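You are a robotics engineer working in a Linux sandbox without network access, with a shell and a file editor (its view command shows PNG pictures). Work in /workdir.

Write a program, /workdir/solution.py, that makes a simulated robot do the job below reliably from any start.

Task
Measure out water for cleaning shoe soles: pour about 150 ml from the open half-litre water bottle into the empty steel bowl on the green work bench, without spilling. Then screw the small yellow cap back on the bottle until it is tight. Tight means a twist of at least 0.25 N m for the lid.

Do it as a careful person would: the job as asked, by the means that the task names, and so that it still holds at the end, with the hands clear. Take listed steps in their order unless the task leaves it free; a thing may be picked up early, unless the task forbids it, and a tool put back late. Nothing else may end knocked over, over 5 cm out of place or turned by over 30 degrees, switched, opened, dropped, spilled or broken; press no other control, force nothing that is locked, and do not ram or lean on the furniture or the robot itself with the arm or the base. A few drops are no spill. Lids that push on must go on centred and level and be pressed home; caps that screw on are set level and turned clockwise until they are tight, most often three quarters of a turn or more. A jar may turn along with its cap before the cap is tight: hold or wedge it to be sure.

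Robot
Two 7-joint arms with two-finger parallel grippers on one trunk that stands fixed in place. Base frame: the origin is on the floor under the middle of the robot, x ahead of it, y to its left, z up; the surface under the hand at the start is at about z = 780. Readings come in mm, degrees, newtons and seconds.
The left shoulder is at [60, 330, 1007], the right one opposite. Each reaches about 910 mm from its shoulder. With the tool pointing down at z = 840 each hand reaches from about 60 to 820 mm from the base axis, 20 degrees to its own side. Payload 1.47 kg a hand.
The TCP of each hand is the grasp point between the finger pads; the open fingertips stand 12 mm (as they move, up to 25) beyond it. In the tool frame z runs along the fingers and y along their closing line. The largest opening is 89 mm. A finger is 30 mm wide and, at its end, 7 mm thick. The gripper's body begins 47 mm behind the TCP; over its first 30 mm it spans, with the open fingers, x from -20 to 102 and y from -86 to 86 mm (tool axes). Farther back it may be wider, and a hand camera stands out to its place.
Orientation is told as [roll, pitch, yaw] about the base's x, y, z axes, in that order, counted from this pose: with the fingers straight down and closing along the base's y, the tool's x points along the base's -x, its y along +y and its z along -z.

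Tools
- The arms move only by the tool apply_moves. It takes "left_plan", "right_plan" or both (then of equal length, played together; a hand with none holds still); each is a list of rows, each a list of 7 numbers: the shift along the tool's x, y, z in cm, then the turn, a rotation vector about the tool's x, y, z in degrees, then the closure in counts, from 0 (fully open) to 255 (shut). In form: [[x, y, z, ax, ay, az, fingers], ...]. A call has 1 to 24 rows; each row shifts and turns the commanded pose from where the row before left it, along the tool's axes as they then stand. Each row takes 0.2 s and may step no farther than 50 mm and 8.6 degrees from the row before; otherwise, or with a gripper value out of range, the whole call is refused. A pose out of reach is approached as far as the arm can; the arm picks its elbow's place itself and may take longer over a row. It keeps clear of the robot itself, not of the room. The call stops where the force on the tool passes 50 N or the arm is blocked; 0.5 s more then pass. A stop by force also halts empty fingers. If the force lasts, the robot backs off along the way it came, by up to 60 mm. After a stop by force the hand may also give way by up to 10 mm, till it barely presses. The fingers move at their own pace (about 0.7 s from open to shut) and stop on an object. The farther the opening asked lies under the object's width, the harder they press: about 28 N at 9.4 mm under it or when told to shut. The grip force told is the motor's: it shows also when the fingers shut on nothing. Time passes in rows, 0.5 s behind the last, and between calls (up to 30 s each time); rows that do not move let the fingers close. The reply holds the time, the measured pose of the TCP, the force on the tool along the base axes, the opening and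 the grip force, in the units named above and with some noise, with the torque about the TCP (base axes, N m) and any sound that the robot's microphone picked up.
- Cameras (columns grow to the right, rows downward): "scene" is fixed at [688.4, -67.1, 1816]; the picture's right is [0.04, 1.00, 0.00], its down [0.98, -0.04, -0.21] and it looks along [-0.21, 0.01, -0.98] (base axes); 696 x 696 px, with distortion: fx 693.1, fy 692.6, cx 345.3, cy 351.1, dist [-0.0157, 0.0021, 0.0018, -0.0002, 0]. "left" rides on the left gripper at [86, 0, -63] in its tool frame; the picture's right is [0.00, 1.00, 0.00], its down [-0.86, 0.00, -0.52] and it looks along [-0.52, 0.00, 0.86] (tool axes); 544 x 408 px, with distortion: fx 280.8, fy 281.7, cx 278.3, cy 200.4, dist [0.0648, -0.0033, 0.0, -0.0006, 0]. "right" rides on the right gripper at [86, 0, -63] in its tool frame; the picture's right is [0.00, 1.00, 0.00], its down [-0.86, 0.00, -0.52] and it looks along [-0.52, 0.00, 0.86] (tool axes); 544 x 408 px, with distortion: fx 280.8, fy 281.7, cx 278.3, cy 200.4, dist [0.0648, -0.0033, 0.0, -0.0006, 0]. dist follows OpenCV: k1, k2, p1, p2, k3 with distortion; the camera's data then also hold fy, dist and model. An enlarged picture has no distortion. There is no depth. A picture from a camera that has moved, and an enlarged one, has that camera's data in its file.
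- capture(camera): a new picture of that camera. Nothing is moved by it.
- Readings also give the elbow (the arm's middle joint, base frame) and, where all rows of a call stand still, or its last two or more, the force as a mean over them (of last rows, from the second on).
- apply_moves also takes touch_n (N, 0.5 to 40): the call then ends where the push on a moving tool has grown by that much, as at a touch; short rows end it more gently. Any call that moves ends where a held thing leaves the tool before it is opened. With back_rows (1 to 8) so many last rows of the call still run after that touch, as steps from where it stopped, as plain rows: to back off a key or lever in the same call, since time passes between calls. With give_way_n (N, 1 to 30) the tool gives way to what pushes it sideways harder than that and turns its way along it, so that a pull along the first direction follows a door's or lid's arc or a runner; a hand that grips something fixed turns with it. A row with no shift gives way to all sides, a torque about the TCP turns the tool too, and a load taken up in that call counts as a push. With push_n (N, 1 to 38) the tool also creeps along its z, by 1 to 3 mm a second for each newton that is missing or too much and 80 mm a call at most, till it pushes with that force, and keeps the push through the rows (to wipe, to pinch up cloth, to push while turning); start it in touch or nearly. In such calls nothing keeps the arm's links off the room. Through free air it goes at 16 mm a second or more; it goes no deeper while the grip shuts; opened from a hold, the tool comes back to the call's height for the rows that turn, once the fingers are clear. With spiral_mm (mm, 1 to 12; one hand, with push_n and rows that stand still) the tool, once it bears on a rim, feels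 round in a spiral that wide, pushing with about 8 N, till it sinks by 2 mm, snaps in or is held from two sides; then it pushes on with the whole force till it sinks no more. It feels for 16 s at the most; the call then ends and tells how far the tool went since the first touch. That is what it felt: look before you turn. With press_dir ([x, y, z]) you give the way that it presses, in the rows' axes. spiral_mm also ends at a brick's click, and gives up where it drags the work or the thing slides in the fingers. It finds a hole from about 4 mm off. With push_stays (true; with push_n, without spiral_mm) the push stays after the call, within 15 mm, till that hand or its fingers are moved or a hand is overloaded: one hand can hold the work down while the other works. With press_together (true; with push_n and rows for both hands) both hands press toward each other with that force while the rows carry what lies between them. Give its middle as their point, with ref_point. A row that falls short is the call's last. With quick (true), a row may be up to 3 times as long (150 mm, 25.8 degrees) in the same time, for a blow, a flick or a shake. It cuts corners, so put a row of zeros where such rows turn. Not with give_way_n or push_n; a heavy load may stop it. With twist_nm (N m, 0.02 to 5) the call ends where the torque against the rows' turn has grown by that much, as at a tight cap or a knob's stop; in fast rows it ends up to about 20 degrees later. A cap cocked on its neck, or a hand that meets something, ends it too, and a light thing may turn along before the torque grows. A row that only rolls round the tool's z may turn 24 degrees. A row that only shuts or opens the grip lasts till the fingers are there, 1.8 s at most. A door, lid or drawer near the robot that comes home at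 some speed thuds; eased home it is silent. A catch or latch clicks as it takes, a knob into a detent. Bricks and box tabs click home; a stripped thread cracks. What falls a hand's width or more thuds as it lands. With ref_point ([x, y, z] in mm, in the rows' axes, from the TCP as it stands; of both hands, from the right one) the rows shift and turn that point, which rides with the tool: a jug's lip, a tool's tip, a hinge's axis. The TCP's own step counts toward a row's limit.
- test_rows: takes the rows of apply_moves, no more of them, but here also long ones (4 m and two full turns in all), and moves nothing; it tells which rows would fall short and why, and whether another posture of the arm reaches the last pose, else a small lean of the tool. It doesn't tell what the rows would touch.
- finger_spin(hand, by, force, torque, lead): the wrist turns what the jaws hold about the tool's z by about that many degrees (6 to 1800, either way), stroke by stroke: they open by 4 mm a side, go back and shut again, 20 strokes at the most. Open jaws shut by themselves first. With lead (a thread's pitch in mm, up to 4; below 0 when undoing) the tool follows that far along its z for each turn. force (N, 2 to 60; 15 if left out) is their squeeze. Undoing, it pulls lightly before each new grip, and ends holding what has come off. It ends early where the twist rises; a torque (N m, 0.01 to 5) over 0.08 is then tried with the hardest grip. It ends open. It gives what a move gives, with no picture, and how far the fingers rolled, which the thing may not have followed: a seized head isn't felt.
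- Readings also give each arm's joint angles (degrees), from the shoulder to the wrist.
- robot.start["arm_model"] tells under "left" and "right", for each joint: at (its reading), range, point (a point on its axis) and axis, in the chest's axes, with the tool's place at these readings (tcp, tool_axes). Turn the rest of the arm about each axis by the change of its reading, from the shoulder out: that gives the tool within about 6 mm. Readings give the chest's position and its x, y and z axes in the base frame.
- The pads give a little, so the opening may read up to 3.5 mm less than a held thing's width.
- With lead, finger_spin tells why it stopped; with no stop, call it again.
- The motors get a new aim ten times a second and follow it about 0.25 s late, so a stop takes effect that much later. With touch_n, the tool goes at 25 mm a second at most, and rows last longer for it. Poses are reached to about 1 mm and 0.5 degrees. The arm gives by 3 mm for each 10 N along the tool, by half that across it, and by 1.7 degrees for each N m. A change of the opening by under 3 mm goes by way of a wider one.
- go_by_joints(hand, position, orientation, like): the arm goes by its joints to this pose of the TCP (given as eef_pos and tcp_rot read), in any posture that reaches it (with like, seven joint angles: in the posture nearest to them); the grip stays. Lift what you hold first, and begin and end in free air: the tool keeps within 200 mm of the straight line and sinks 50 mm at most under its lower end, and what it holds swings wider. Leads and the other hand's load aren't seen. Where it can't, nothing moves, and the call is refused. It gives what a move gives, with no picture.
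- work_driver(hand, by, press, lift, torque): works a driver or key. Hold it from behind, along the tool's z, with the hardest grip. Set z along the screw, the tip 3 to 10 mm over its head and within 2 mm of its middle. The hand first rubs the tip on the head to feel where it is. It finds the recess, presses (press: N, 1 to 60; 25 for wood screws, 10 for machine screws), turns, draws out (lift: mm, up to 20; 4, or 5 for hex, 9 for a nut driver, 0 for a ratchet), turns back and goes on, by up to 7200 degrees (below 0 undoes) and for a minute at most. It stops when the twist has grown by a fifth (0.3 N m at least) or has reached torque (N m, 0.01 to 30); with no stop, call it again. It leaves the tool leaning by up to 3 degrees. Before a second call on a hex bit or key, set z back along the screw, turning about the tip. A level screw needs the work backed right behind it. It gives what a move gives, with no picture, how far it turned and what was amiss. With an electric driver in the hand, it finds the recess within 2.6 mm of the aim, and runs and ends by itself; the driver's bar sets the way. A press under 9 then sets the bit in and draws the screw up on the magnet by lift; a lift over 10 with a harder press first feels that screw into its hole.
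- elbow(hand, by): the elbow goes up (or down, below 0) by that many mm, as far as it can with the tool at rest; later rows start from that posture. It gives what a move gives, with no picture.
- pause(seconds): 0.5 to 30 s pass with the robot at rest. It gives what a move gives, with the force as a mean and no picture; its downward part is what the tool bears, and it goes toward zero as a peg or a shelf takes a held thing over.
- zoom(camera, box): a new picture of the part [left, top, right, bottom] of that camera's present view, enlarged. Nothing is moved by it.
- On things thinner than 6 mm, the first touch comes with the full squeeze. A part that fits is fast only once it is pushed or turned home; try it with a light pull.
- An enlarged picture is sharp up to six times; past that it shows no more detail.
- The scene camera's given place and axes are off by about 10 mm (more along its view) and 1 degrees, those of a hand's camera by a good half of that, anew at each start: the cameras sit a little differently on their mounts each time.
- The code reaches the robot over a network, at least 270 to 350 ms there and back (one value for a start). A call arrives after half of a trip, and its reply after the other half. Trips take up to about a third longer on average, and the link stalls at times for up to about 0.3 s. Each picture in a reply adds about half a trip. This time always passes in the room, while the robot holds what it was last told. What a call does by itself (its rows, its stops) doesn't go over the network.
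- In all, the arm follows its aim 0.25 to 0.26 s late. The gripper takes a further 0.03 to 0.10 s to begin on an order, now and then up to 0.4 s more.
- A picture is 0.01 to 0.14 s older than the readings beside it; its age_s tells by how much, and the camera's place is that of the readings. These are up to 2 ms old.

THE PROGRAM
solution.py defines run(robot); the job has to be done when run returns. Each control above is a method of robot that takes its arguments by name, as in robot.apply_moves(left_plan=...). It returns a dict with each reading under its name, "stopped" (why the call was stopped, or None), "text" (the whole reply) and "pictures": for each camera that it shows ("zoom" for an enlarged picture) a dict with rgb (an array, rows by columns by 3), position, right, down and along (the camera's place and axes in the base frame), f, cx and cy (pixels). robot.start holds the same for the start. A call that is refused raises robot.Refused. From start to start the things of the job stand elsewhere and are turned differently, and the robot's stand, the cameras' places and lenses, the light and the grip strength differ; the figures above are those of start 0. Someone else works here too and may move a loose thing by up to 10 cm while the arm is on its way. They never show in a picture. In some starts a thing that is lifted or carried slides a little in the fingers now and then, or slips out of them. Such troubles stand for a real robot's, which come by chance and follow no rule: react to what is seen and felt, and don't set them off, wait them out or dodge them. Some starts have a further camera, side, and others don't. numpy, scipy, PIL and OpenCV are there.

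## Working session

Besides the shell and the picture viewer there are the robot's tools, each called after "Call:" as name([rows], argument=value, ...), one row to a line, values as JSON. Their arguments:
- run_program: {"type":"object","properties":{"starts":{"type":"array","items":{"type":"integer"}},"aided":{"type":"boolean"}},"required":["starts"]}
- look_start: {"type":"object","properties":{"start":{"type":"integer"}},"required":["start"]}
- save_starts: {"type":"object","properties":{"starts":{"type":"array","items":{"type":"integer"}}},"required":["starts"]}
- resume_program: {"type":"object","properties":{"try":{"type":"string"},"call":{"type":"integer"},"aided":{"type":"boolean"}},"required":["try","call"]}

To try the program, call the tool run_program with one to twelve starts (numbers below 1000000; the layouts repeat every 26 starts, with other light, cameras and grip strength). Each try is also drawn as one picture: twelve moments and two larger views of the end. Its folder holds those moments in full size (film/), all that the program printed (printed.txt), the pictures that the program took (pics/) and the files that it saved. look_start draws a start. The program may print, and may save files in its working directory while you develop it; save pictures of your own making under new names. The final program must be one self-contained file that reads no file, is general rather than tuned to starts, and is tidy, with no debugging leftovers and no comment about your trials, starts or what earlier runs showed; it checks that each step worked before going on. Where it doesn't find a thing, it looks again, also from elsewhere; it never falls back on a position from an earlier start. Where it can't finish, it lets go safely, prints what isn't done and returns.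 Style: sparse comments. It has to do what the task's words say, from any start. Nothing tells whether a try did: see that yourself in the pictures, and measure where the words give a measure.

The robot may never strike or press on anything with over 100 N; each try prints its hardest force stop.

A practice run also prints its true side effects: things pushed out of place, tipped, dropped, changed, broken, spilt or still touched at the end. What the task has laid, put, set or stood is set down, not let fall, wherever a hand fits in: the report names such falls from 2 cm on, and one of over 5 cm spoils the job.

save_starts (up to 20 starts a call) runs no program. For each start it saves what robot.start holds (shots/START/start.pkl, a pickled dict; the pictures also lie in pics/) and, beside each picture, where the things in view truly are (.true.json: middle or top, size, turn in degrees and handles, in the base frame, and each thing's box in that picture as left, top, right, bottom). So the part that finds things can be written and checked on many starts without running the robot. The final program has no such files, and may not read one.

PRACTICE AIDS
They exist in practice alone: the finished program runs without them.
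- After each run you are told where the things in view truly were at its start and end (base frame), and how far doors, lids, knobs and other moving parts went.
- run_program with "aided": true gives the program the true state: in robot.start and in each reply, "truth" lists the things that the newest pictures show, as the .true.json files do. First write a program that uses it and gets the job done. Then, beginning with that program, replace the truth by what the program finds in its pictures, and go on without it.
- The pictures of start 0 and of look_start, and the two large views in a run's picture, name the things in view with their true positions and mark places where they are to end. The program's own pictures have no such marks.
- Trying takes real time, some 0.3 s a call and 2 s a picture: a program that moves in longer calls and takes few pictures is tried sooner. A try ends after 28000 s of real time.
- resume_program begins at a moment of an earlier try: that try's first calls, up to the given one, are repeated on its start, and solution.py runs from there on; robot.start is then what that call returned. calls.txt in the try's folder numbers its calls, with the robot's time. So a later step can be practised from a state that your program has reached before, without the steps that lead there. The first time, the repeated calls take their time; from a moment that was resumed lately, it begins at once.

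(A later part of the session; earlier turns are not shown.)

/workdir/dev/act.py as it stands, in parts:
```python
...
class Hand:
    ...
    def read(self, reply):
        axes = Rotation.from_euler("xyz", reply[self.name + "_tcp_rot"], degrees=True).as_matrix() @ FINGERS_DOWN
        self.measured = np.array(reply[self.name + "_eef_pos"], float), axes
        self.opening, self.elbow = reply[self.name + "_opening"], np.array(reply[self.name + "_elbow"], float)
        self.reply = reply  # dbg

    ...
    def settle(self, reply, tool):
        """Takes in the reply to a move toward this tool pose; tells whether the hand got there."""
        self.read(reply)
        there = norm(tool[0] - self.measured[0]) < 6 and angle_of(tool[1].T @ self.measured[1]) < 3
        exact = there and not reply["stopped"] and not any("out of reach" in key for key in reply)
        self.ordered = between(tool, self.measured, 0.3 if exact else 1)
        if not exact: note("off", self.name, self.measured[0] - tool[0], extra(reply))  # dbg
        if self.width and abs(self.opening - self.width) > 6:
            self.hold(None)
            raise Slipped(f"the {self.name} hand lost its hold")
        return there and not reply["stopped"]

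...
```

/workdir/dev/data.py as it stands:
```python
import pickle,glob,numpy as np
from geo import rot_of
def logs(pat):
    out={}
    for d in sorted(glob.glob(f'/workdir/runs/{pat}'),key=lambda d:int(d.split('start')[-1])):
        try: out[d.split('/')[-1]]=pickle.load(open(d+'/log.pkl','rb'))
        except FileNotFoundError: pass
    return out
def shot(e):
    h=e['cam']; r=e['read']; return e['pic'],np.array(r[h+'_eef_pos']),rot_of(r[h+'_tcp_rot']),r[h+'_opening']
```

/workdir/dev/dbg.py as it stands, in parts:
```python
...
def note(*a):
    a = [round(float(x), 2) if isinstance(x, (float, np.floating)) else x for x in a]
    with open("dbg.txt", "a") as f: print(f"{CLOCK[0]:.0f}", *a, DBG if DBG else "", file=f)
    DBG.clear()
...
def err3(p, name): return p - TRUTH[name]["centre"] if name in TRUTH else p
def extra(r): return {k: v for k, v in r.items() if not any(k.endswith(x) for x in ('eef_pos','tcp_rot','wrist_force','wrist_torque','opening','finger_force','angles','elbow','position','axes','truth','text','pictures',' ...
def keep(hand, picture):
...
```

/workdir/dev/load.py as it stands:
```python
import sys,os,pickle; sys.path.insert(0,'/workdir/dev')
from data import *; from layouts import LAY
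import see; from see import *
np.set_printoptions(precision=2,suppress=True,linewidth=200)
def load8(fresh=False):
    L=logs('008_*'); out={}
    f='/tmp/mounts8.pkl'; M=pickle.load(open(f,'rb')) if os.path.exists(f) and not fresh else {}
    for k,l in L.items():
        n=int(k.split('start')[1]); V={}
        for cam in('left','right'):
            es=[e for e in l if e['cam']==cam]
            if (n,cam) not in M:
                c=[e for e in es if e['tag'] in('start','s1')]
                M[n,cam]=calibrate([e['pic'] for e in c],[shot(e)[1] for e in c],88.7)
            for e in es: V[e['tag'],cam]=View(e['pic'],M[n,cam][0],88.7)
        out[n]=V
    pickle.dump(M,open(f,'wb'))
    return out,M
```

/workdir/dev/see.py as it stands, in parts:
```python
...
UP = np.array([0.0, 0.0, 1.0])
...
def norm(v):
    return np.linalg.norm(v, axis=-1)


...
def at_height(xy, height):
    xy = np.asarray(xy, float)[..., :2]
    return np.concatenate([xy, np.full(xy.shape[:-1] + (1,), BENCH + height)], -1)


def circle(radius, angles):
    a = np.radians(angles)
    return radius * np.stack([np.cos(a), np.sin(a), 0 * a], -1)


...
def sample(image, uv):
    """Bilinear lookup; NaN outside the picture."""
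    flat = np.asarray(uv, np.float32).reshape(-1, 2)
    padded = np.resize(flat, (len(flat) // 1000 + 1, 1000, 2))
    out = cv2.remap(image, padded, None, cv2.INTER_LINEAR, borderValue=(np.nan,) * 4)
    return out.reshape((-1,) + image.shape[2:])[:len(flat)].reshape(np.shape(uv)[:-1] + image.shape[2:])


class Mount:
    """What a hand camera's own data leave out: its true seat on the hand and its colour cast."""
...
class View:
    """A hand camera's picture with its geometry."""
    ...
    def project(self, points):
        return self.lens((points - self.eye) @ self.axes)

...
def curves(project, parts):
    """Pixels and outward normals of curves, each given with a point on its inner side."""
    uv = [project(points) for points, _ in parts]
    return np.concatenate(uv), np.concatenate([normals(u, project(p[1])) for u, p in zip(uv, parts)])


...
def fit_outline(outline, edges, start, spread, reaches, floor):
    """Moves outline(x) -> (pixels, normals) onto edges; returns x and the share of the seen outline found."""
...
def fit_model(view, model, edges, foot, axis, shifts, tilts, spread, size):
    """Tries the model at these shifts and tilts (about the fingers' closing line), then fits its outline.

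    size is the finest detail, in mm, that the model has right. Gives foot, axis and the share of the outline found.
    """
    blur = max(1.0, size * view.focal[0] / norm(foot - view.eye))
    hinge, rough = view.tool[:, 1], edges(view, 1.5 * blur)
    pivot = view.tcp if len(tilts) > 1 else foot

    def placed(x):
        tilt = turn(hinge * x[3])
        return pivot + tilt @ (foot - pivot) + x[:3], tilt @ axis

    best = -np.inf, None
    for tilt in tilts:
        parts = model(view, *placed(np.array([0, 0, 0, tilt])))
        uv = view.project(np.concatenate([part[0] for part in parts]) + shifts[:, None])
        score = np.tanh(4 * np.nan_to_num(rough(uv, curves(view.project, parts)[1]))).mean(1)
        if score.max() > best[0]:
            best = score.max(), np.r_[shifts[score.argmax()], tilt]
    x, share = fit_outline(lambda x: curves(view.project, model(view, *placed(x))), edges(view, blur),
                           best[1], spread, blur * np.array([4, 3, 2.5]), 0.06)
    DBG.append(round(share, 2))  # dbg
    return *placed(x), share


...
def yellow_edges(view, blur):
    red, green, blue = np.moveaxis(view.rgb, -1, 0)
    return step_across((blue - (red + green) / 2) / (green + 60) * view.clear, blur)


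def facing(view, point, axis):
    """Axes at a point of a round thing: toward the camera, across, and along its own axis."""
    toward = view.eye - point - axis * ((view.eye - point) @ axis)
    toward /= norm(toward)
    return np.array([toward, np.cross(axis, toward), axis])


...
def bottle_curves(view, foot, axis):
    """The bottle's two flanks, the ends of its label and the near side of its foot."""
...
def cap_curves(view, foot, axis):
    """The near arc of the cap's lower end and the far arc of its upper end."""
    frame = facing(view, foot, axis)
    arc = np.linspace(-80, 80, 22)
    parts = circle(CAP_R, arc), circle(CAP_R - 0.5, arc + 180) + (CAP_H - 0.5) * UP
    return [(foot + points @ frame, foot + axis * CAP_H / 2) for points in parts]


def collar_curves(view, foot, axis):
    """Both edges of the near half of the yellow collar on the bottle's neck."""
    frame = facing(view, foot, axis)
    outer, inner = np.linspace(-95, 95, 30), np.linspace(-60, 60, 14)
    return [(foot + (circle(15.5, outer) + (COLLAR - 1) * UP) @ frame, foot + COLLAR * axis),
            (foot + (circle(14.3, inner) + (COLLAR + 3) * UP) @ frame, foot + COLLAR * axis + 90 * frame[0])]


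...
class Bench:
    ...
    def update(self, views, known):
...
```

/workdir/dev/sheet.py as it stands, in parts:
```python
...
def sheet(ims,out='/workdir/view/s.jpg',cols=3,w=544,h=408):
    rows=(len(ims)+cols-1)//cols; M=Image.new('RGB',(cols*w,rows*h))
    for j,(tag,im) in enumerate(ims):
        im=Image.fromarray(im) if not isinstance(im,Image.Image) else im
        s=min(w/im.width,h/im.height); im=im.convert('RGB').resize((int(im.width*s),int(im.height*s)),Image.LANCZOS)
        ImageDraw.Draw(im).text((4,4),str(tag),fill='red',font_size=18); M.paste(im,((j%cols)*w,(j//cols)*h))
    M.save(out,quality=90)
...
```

```bash
cd /workdir; cut -c1-230 runs/010_start8/dbg.txt; echo; cut -c1-230 runs/010_start18/dbg.txt
```

```text
2 mount [0.2 3.8 1.5] [-0.5  0.  -0.4] 0.91 
4 mount [ 0.9  2.4 -6.3] [ 1.   0.  -0.1] 0.99 
4 survey [-5.  -0.7] [-6.3 -2.6] [ 715.5 -178.5] [np.float64(0.97), np.float64(0.89), np.float64(0.88), np.float64(0.92), np.float64(1.0), np.float64(0.98), np.float64(1.0), np.float64(1.0), np.float64(1.0), np.float64(1.0)]
16 close_in 200 [-2.7  0.4] [np.float64(0.89)]
18 close_in 110 [-0.6 -0.1] [np.float64(0.96)]
20 close_in 55 [-0.8  0.1] [np.float64(0.92)]
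24 close_in 2 [-0.6  0.3] [np.float64(0.79)]
26 see_bottle True 0.5 [-3.4  0.7  9.3] [-5.5  0.6 14.2] [ 6.7 -1.9  0.6] [np.float64(0.58)]
30 carry [707.3 -61.8 877.1] [674.  28.] 13.0 [np.float64(1.0)]
33 see_bottle True -4.25 [ 9.6  0.3 13.4] [ 7.   0.2 19.1] [ 2.5 -0.8  0.2] [np.float64(0.73)]
36 see_bottle True -4.5 [ 9.5  0.3 13.6] [ 7.1  0.2 19.3] [ 3.3 -0.5  0.2] [np.float64(0.72)]
41 off left [ 0.2 -0.2  6.2] {'stopped': "stopped in row 8 (left hand): the force on the tool changed by as much as was asked; the commanded pose now lies on the row's line, as far along as the tool got", 'stopped in row 8 (left h
41 set_down 0.15 [ 3.3 -0.9] 
46 cap 110 0 [ 0.5 -0.1] [np.float64(1.0)]
49 cap 35 0 [-0.1 -0.1] [np.float64(0.95)]
52 cap 0 0 [-0.3 -0.1] [np.float64(0.84)]
56 see_cap True [-2.9 -0.1 30.4] [ 0. -0. -1.] [-2.7 -0.3 -3.4] [np.float64(0.98)]
60 carry [674.3  28.1 877.1] [ 642. -272.] 13.0 
62 see_bottle True -4.5 [ 9.6  0.3 13.6] [ 7.   0.2 19.4] [ 2.8 -0.1 -0.2] [np.float64(0.72)]
66 see_bottle True -4.5 [ 9.6  0.3 13.6] [ 7.1  0.2 19.3] [ 2.6 -1.1 -0.3] [np.float64(0.72)]
70 see_bottle True -3.75 [11.1  0.3 13.2] [ 9.4  0.2 16.9] [ 2.6 -1.   1. ] [np.float64(0.72)]
74 off left [-0.2 -0.4  6.7] {'stopped': "stopped in row 8 (left hand): the force on the tool changed by as much as was asked; the commanded pose now lies on the row's line, as far along as the tool got", 'stopped in row 8 (left h
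74 set_down 0.5 [ 2.5 -1.5] 
77 close_in 4 [-1.1  0.9] [np.float64(0.74)]
81 see_bottle False 0.25 [ 0.4 -0.1  2.1] [ 0.5 -0.5  1.9] [-1.4  0.8  0.6] [np.float64(0.46)]
84 see_cap True [-3.4 -0.  30.8] [ 0. -0. -1.] [-2.8  0.2 -3.7] [np.float64(0.95)]
84 neck [0.  0.1] [0. 0.] [np.float64(0.84)]
86 see_cap True [-3.5 -0.1 30.9] [ 0. -0. -1.] [-3.8 -0.7 -4. ] [np.float64(0.95)]
86 neck [-0.1 -0.2] [-1.1  0.8] [np.float64(0.77)]
91 off right [ 0.8 -0.2  8.8] {'stopped': "stopped in row 13 (right hand): the force on the tool changed by as much as was asked; the commanded pose now lies on the row's line, as far along as the tool got", 'stopped in row 13 (ri
91 seat True 3.28 ([641.0, -269.0, 1000.0], [993.0, 1007.0], -96.0, 2) 
91 see_cap True [-3.7 -0.1 31. ] [ 0. -0. -1.] [-2.9 -0.5 -3.7] [np.float64(0.89)]
94 see_cap True [-3.4 -0.1 30.8] [ 0. -0. -1.] [-2.8 -0.2 -3.6] [np.float64(0.95)]
94 neck [ 0.3 -0.1] [-1.  1.] [np.float64(0.84)]
96 see_cap True [-3.5 -0.1 30.8] [ 0. -0. -1.] [-3.   0.2 -3.9] [np.float64(0.93)]
96 neck [0.2 0. ] [-1.4  1. ] [np.float64(0.75)]
102 off right [0.3 0.1 8.6] {'stopped': "stopped in row 13 (right hand): the force on the tool changed by as much as was asked; the commanded pose now lies on the row's line, as far along as the tool got", 'stopped in row 13 (righ
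102 seat True 3.42 ([641.0, -269.0, 1000.0], [993.0, 1007.0], -96.0, 1) 
102 see_cap True [-3.7 -0.  31.1] [ 0. -0. -1.] [-3.4 -0.4 -3.8] [np.float64(0.91)]
106 see_cap True [-3.5 -0.  30.8] [ 0. -0. -1.] [-2.8 -0.5 -4.1] [np.float64(0.93)]
106 neck [ 0.2 -0. ] [-1.3  0.8] [np.float64(0.84)]
108 see_cap True [-3.5 -0.  30.8] [ 0. -0. -1.] [-2.6 -0.1 -3. ] [np.float64(0.95)]
108 neck [-0. -0.] [-1.3  0.9] [np.float64(0.82)]
113 off right [0.2 0.3 8.3] {'stopped': "stopped in row 14 (right hand): the force on the tool changed by as much as was asked; the commanded pose now lies on the row's line, as far along as the tool got", 'stopped in row 14 (righ
113 seat True 3.44 ([641.0, -269.0, 1000.0], [993.0, 1007.0], -96.0, 2) 
113 see_cap True [-3.7 -0.1 31. ] [ 0. -0. -1.] [-3.5  0.4 -3.7] [np.float64(0.86)]

2 mount [0.6 3.6 0.5] [-0.6 -0.4 -0.4] 0.96 
5 mount [ -0.2  -3.4 -12.2] [0.9 0.8 0.1] 0.76 
5 survey [1.3 1.5] [1.2 4.8] [ 771.2 -127.2] [np.float64(0.31), np.float64(0.88), np.float64(0.85), np.float64(0.86), np.float64(1.0), np.float64(1.0), np.float64(1.0), np.float64(1.0), np.float64(1.0), np.float64(1.0)]
22 close_in 200 [-1.1  2.4] [np.float64(0.94)]
24 close_in 110 [-0.3  1.5] [np.float64(0.95)]
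27 close_in 55 [-0.6  0.7] [np.float64(0.91)]
30 close_in 2 [-0.6  0.4] [np.float64(0.76)]
32 see_bottle False 1.0 [ 0.4 -0.4  2.4] [ 0.3 -0.4  2.6] [-0.7 -0.5  0.6] [np.float64(0.49)]
32 carry [ 851.3 -117.5  877.1] [742. -48.] 13.0 
35 see_bottle True -3.5 [10.6  0.5 11.5] [11.2  0.5 10.2] [3.  0.3 1.6] [np.float64(0.69)]
39 see_bottle True -3.5 [10.9  0.5 11.5] [11.8  0.5  9.7] [2.9 0.9 1.4] [np.float64(0.77)]
43 off right [0.3 0.3 7.7] {'stopped': "stopped in row 7 (right hand): the force on the tool changed by as much as was asked; the commanded pose now lies on the row's line, as far along as the tool got", 'stopped in row 7 (right h
43 set_down 1.35 [3.3 1.2] 
60 close_in 200 [ 1.1 -0.5] [np.float64(0.17), np.float64(0.85), np.float64(0.9)]
62 close_in 110 [ 0.2 -0.4] [np.float64(0.89)]
64 close_in 55 [-0.6 -0.2] [np.float64(0.87)]
68 close_in 2 [-0.5 -0.3] [np.float64(0.74)]
70 see_bottle True 0.5 [-2.6 -0.4  7.4] [-4.2  0.1 11.1] [ 4.6 -2.   0.5] [np.float64(0.69)]
72 carry [744.3 -52.9 878. ] [722.  76.] 13.0 [np.float64(1.0)]
75 see_bottle True 0.5 [-3.  -0.4  9.6] [-5.8  0.1 15.9] [ 6.8 -3.2  0.2] [np.float64(0.55)]
78 see_bottle True 0.5 [-2.2 -0.3  5.9] [-3.1  0.2  7.8] [ 3.3 -1.5  1.1] [np.float64(0.61)]
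83 off left [-0.3 -0.4  6.9] {'stopped': "stopped in row 8 (left hand): the force on the tool changed by as much as was asked; the commanded pose now lies on the row's line, as far along as the tool got", 'stopped in row 8 (left h
83 set_down 0.99 [ 3.4 -0.9] 
89 cap 110 6 [ 0.7 -2.1] [np.float64(1.0)]
92 cap 35 6 [-0.2 -1.1] [np.float64(0.98)]
95 cap 0 6 [-0.4 -0.8] [np.float64(0.98)]
98 see_cap True [-4.8  0.5 30.9] [ 0.1 -0.  -1. ] [-2.9 -1.8 -3.2] [np.float64(0.91)]
103 carry [717.4  77.1 878. ] [ 670. -260.] 13.0 
104 see_bottle True 0.5 [-2.9 -0.   7.7] [-4.4  0.5 10.9] [ 5.1 -1.3  0.7] [np.float64(0.58)]
108 see_bottle True 0.5 [-3.6 -0.1 11.2] [-6.9  0.4 18.9] [ 9.  -4.2  0.3] [np.float64(0.57)]
112 see_bottle False 0.25 [-3.6 -0.1 11.2] [-6.9  0.4 18.9] [ 7.6 -5.1  0.9] [np.float64(0.54)]
117 off left [ 0.9 -0.6  7.7] {'stopped': "stopped in row 8 (left hand): the force on the tool changed by as much as was asked; the commanded pose now lies on the row's line, as far along as the tool got", 'stopped in row 8 (left 
117 set_down 1.85 [ 8.4 -5.7] 
120 close_in 4 [-0.6 -0.6] [np.float64(0.72)]
124 see_bottle False 0.25 [-0.1 -0.5  2.5] [-0.4 -0.5  3. ] [-1.  -0.7 -0.3] [np.float64(0.5)]
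126 see_cap True [-5.8  0.6 31.7] [ 0.1 -0.  -1. ] [-3.3 -0.9 -4.4] [np.float64(0.91)]
126 neck [ 0.1 -1.9] [0. 0.] [np.float64(0.89)]
128 see_cap True [-5.8  0.6 31.7] [ 0.1 -0.  -1. ] [-3.1 -0.9 -3.7] [np.float64(0.95)]
128 neck [-0.3 -1.6] [-0.7  1.3] [np.float64(0.84)]
134 off right [0.4 0.3 8.7] {'stopped': "stopped in row 12 (right hand): the force on the tool changed by as much as was asked; the commanded pose now lies on the row's line, as far along as the tool got", 'stopped in row 12 (righ
134 seat True 3.54 ([671.0, -259.0, 1000.0], [993.0, 1007.0], -98.0, 2) 
134 see_cap True [-6.1  0.6 31.9] [ 0.2 -0.  -1. ] [-3.8 -0.9 -4.2] [np.float64(0.86)]
189 spin {'left_mean force': [-0.04, 0.34, 0.03], 'right_mean force': [0.09, 0.08, -0.14], 'fingers rolled': 720.0, 'strokes': 6} ([673.0, -257.0, 994.0], [976.0, 1011.0], -96.0, 38) ([667.0, -257.0, 887.0], [780.0, 993.0], 97.0, 
```

```bash
cd /workdir; sed -i 's/DBG.append(round(share, 2))/DBG.append(round(float(share), 2))/' dev/see.py
python3 - <<'E'
s=open('/workdir/dev/dbg.py').read()
s=s.replace("def extra(r): return {k: v for","def extra(r): return {k[:30]: (v[:60] if isinstance(v, str) else v) for").replace("and 'allow' not in k}","and 'allow' not in k and 'mean' not in k and not k.startswith('stopped ')}")
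open('/workdir/dev/dbg.py','w').write(s)
s=open('/workdir/dev/act.py').read()
s=s.replace("if not exact: note(","if not exact and 'force on the tool changed' not in str(reply['stopped']): note(")
open('/workdir/dev/act.py','w').write(s)
E
cat >> dev/load.py <<'E'
import glob
def shots(run,tag=None):
    out=[]
    for d in sorted(glob.glob(f'/workdir/runs/{run}')):
        if not os.path.exists(d+'/shots.pkl'): continue
        with open(d+'/shots.pkl','rb') as f:
            while True:
                try: e=pickle.load(f)
                except EOFError: break
                if tag and e['tag'] not in tag.split(): continue
                m=Mount(); m.__dict__.update(e['mount']); e['v']=View(e['pic'],m,e['opening']); e['run']=d.split('/')[-1]; out.append(e)
    return out
def draw(v,parts=None,S=1,pad=None,col=(255,0,0)):
    im=v.rgb.clip(0,255).astype(np.uint8); lo=np.zeros(2,int)
    uv=curves(v.project,parts)[0] if parts else np.zeros((0,2))
    if pad: lo=np.maximum(uv.min(0)-pad,0).astype(int); hi=(uv.max(0)+pad).astype(int); im=im[lo[1]:hi[1],lo[0]:hi[0]]
    im=cv2.resize(im,None,fx=S,fy=S,interpolation=cv2.INTER_CUBIC)
    for u in uv: cv2.circle(im,tuple(((u-lo+.5)*S).astype(int)),2,col,-1)
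    return im
def tc(e,name): return np.array(e['truth'][name]['centre'],float)
E
cat > /tmp/a.py <<'E'
import sys; sys.path.insert(0,'/workdir/dev')
from load import *; from sheet import sheet
ims=[]
for r in('010_start8','010_start18','010_start0'):
    S=shots(r,'see_cap')
    for e in S[:2]:
        v=e['v']; ims.append((r,draw(v,cap_curves(v,tc(e,'lid')-6.7*UP,UP)+collar_curves(v,at_height(tc(e,'water bottle'),0),UP))))
    e=shots(r,'see_bottle')[-1]; v=e['v']; ims.append((r,draw(v,bottle_curves(v,tc(e,'water bottle')-106.5*UP,UP)))); print(v.rgb.shape,S[0]['v'].rgb.shape)
sheet(ims,h=500)
E
python3 /tmp/a.py
```

```text
(408, 544, 3) (410, 544, 3)
(408, 544, 3) (410, 544, 3)
(408, 544, 3) (410, 544, 3)
```

View /workdir/view/s.jpg

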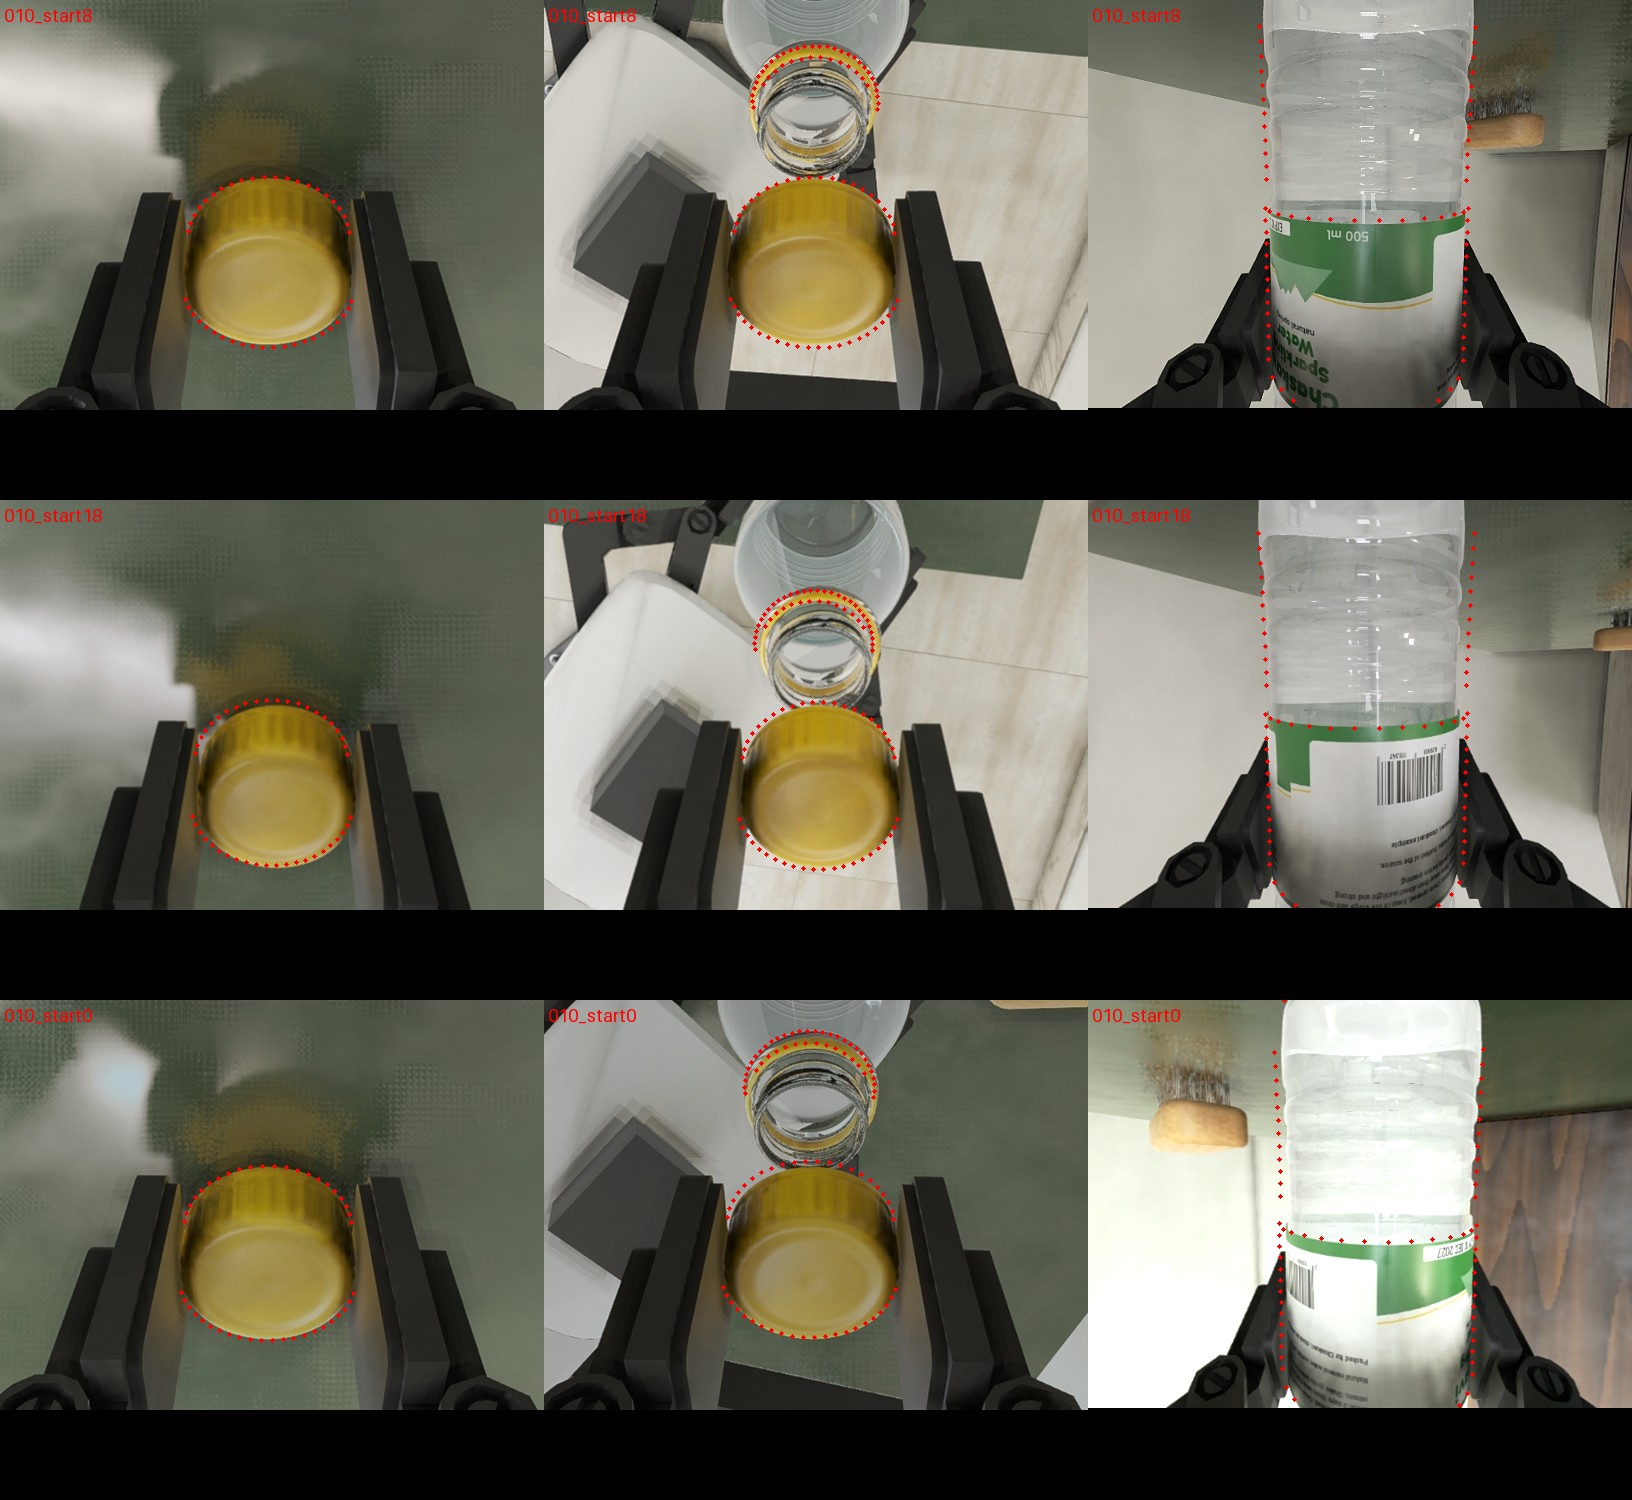

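```bash
cd /workdir; cat > /tmp/a.py <<'E'
import sys; sys.path.insert(0,'/workdir/dev')
from load import *; from sheet import sheet
D,M=load8(); acc=[]
Z=np.arange(0,120,.25); Rr=np.arange(26,37,.05)
items=[(V[k,'left'],np.array(LAY[n]['bottle'])) for n,V in D.items() for k in('pre60','pre110')]
for v,b in items:
    f=at_height(b,0); fr=facing(v,f,UP); half=np.degrees(np.arccos(31.5/((v.eye-f)@fr[0])))
    for s in(-half,half):
        P=f+(Rr[None,:,None]*circle(1,s)+Z[:,None,None]*UP)@fr
        im=sample(v.rgb.mean(2),v.project(P))
        if np.nanmean(im[40:240,-20:])<110: acc.append(im)
A=np.nanmean(acc,0); print(len(acc))
g=-np.gradient(cv2.GaussianBlur(np.nan_to_num(A),(0,0),sigmaX=3,sigmaY=1),axis=1); r=Rr[g[:,20:-10].argmax(1)+20]
print([(int(z),round(float(x),1)) for z,x in zip(Z[16::8],r[16::8])])
# cap
def cc(v,foot,g):
    fr=facing(v,foot,UP); arc=np.linspace(-80,80,22)
    return [(foot+p@fr,foot+6*UP) for p in(circle(g[0],arc)+g[1]*UP,circle(g[2],arc+180)+g[3]*UP)]
for e in shots('010*','see_cap take_cap'):
    v=e['v']; v.clear[:]=1; c=tc(e,'lid') if 'lid' in e['truth'] else None
    if c is None or e['truth']['lid']['tilt']>0: continue
    f=c-6.7*UP if c[2]>790 else at_height(c,0); b=max(1,.15*v.focal[0]/norm(f-v.eye))
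    x,s=fit_outline(lambda x:curves(v.project,cc(v,f+[x[0],x[1],0],[x[2],0,x[3],x[4]])),yellow_edges(v,b),[0,0,15.5,15,12.5],(2,2,2,2,2),b*np.array([4,3,2,2]),.06)
    print(e['run'],e['tag'],round(norm(f-v.eye)),x,round(s,2))
E
python3 /tmp/a.py 2>/dev/null
```

```text
38
[(4, 31.4), (6, 31.5), (8, 31.7), (10, 31.9), (12, 31.9), (14, 32.0), (16, 32.1), (18, 32.1), (20, 31.9), (22, 31.4), (24, 31.2), (26, 31.8), (28, 32.1), (30, 32.0), (32, 31.6), (34, 31.2), (36, 31.4), (38, 32.0), (40, 32.1), (42, 31.8), (44, 31.3), (46, 31.2), (48, 31.7), (50, 32.1), (52, 32.0), (54, 31.5), (56, 31.2), (58, 31.3), (60, 32.0), (62, 32.1), (64, 32.6), (66, 32.6), (68, 32.7), (70, 32.7), (72, 32.7), (74, 32.6), (76, 32.6), (78, 32.6), (80, 32.6), (82, 32.7), (84, 32.7), (86, 32.7), (88, 32.7), (90, 32.7), (92, 32.7), (94, 32.7), (96, 32.7), (98, 32.8), (100, 32.7), (102, 32.6), (104, 32.6), (106, 32.7), (108, 32.7), (110, 32.7), (112, 32.5), (114, 32.1), (116, 32.0), (118, 31.9)]
010_start0 take_cap 220 [ 0.13 -0.43 16.48 15.24 12.12] 0.93
010_start0 take_cap 154 [ 0.39 -0.27 15.86 14.68 13.03] 0.98
010_start0 take_cap 126 [-0.01  0.15 15.73 14.24 13.46] 1.0
010_start0 see_cap 126 [-0.59 -0.52 15.52 14.89 12.51] 0.93
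010_start18 take_cap 233 [ 0.7  -1.97 16.23 15.74 12.29] 1.0
010_start18 take_cap 166 [-0.18 -1.21 15.85 14.69 13.5 ] 1.0
010_start18 take_cap 139 [-0.24 -0.63 15.72 14.52 13.52] 1.0
010_start18 see_cap 139 [-0.59 -1.21 15.75 14.69 12.71] 0.98
010_start8 take_cap 224 [ 0.33 -0.19 15.96 15.17 12.44] 0.98
010_start8 take_cap 158 [-0.06 -0.31 15.8  14.63 13.08] 1.0
010_start8 take_cap 131 [-0.32  0.07 15.83 14.15 13.46] 1.0
010_start8 see_cap 131 [ 0.3   0.24 15.54 14.66 12.65] 0.95
```

```bash
cd /workdir; cat > /tmp/a.py <<'E'
import sys; sys.path.insert(0,'/workdir/dev')
from load import *; from sheet import sheet
S=shots('010_start18','see_bottle close_in'); ims=[]
for e in S:
    v=e['v']; t=e['truth']['water bottle']; print(e['tag'],e['cam'],t['centre'],t['tilt'],v.tcp,e['opening'])
for e in S[-2:]:
    v=e['v']; ims.append((e['tag'],draw(v,bottle_curves(v,tc(e,'water bottle')-106.5*UP,UP),S=2,pad=30)))
sheet(ims,cols=2,w=600,h=820)
E
python3 /tmp/a.py 2>/dev/null | tail -8
```

```text
see_bottle left [740.0, -51.0, 887.0] 1 [737.1  -49.96 878.74] 60.4
see_bottle left [739.0, -51.0, 898.0] 1 [736.26 -50.47 889.66] 60.4
see_bottle left [714.0, 79.0, 900.0] 3 [711.55  78.93 891.77] 60.4
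see_bottle left [714.0, 79.0, 899.0] 1 [710.99  79.32 890.68] 60.4
see_bottle left [688.0, -89.0, 899.0] 1 [685.85 -88.5  890.94] 60.4
see_bottle left [662.0, -255.0, 899.0] 4 [ 659.8  -253.52  891.  ] 60.4
close_in left [668.0, -258.0, 886.0] 0 [ 667.17 -258.93  877.83] 88.8
see_bottle left [668.0, -258.0, 887.0] 0 [ 665.36 -256.99  878.08] 60.3
```

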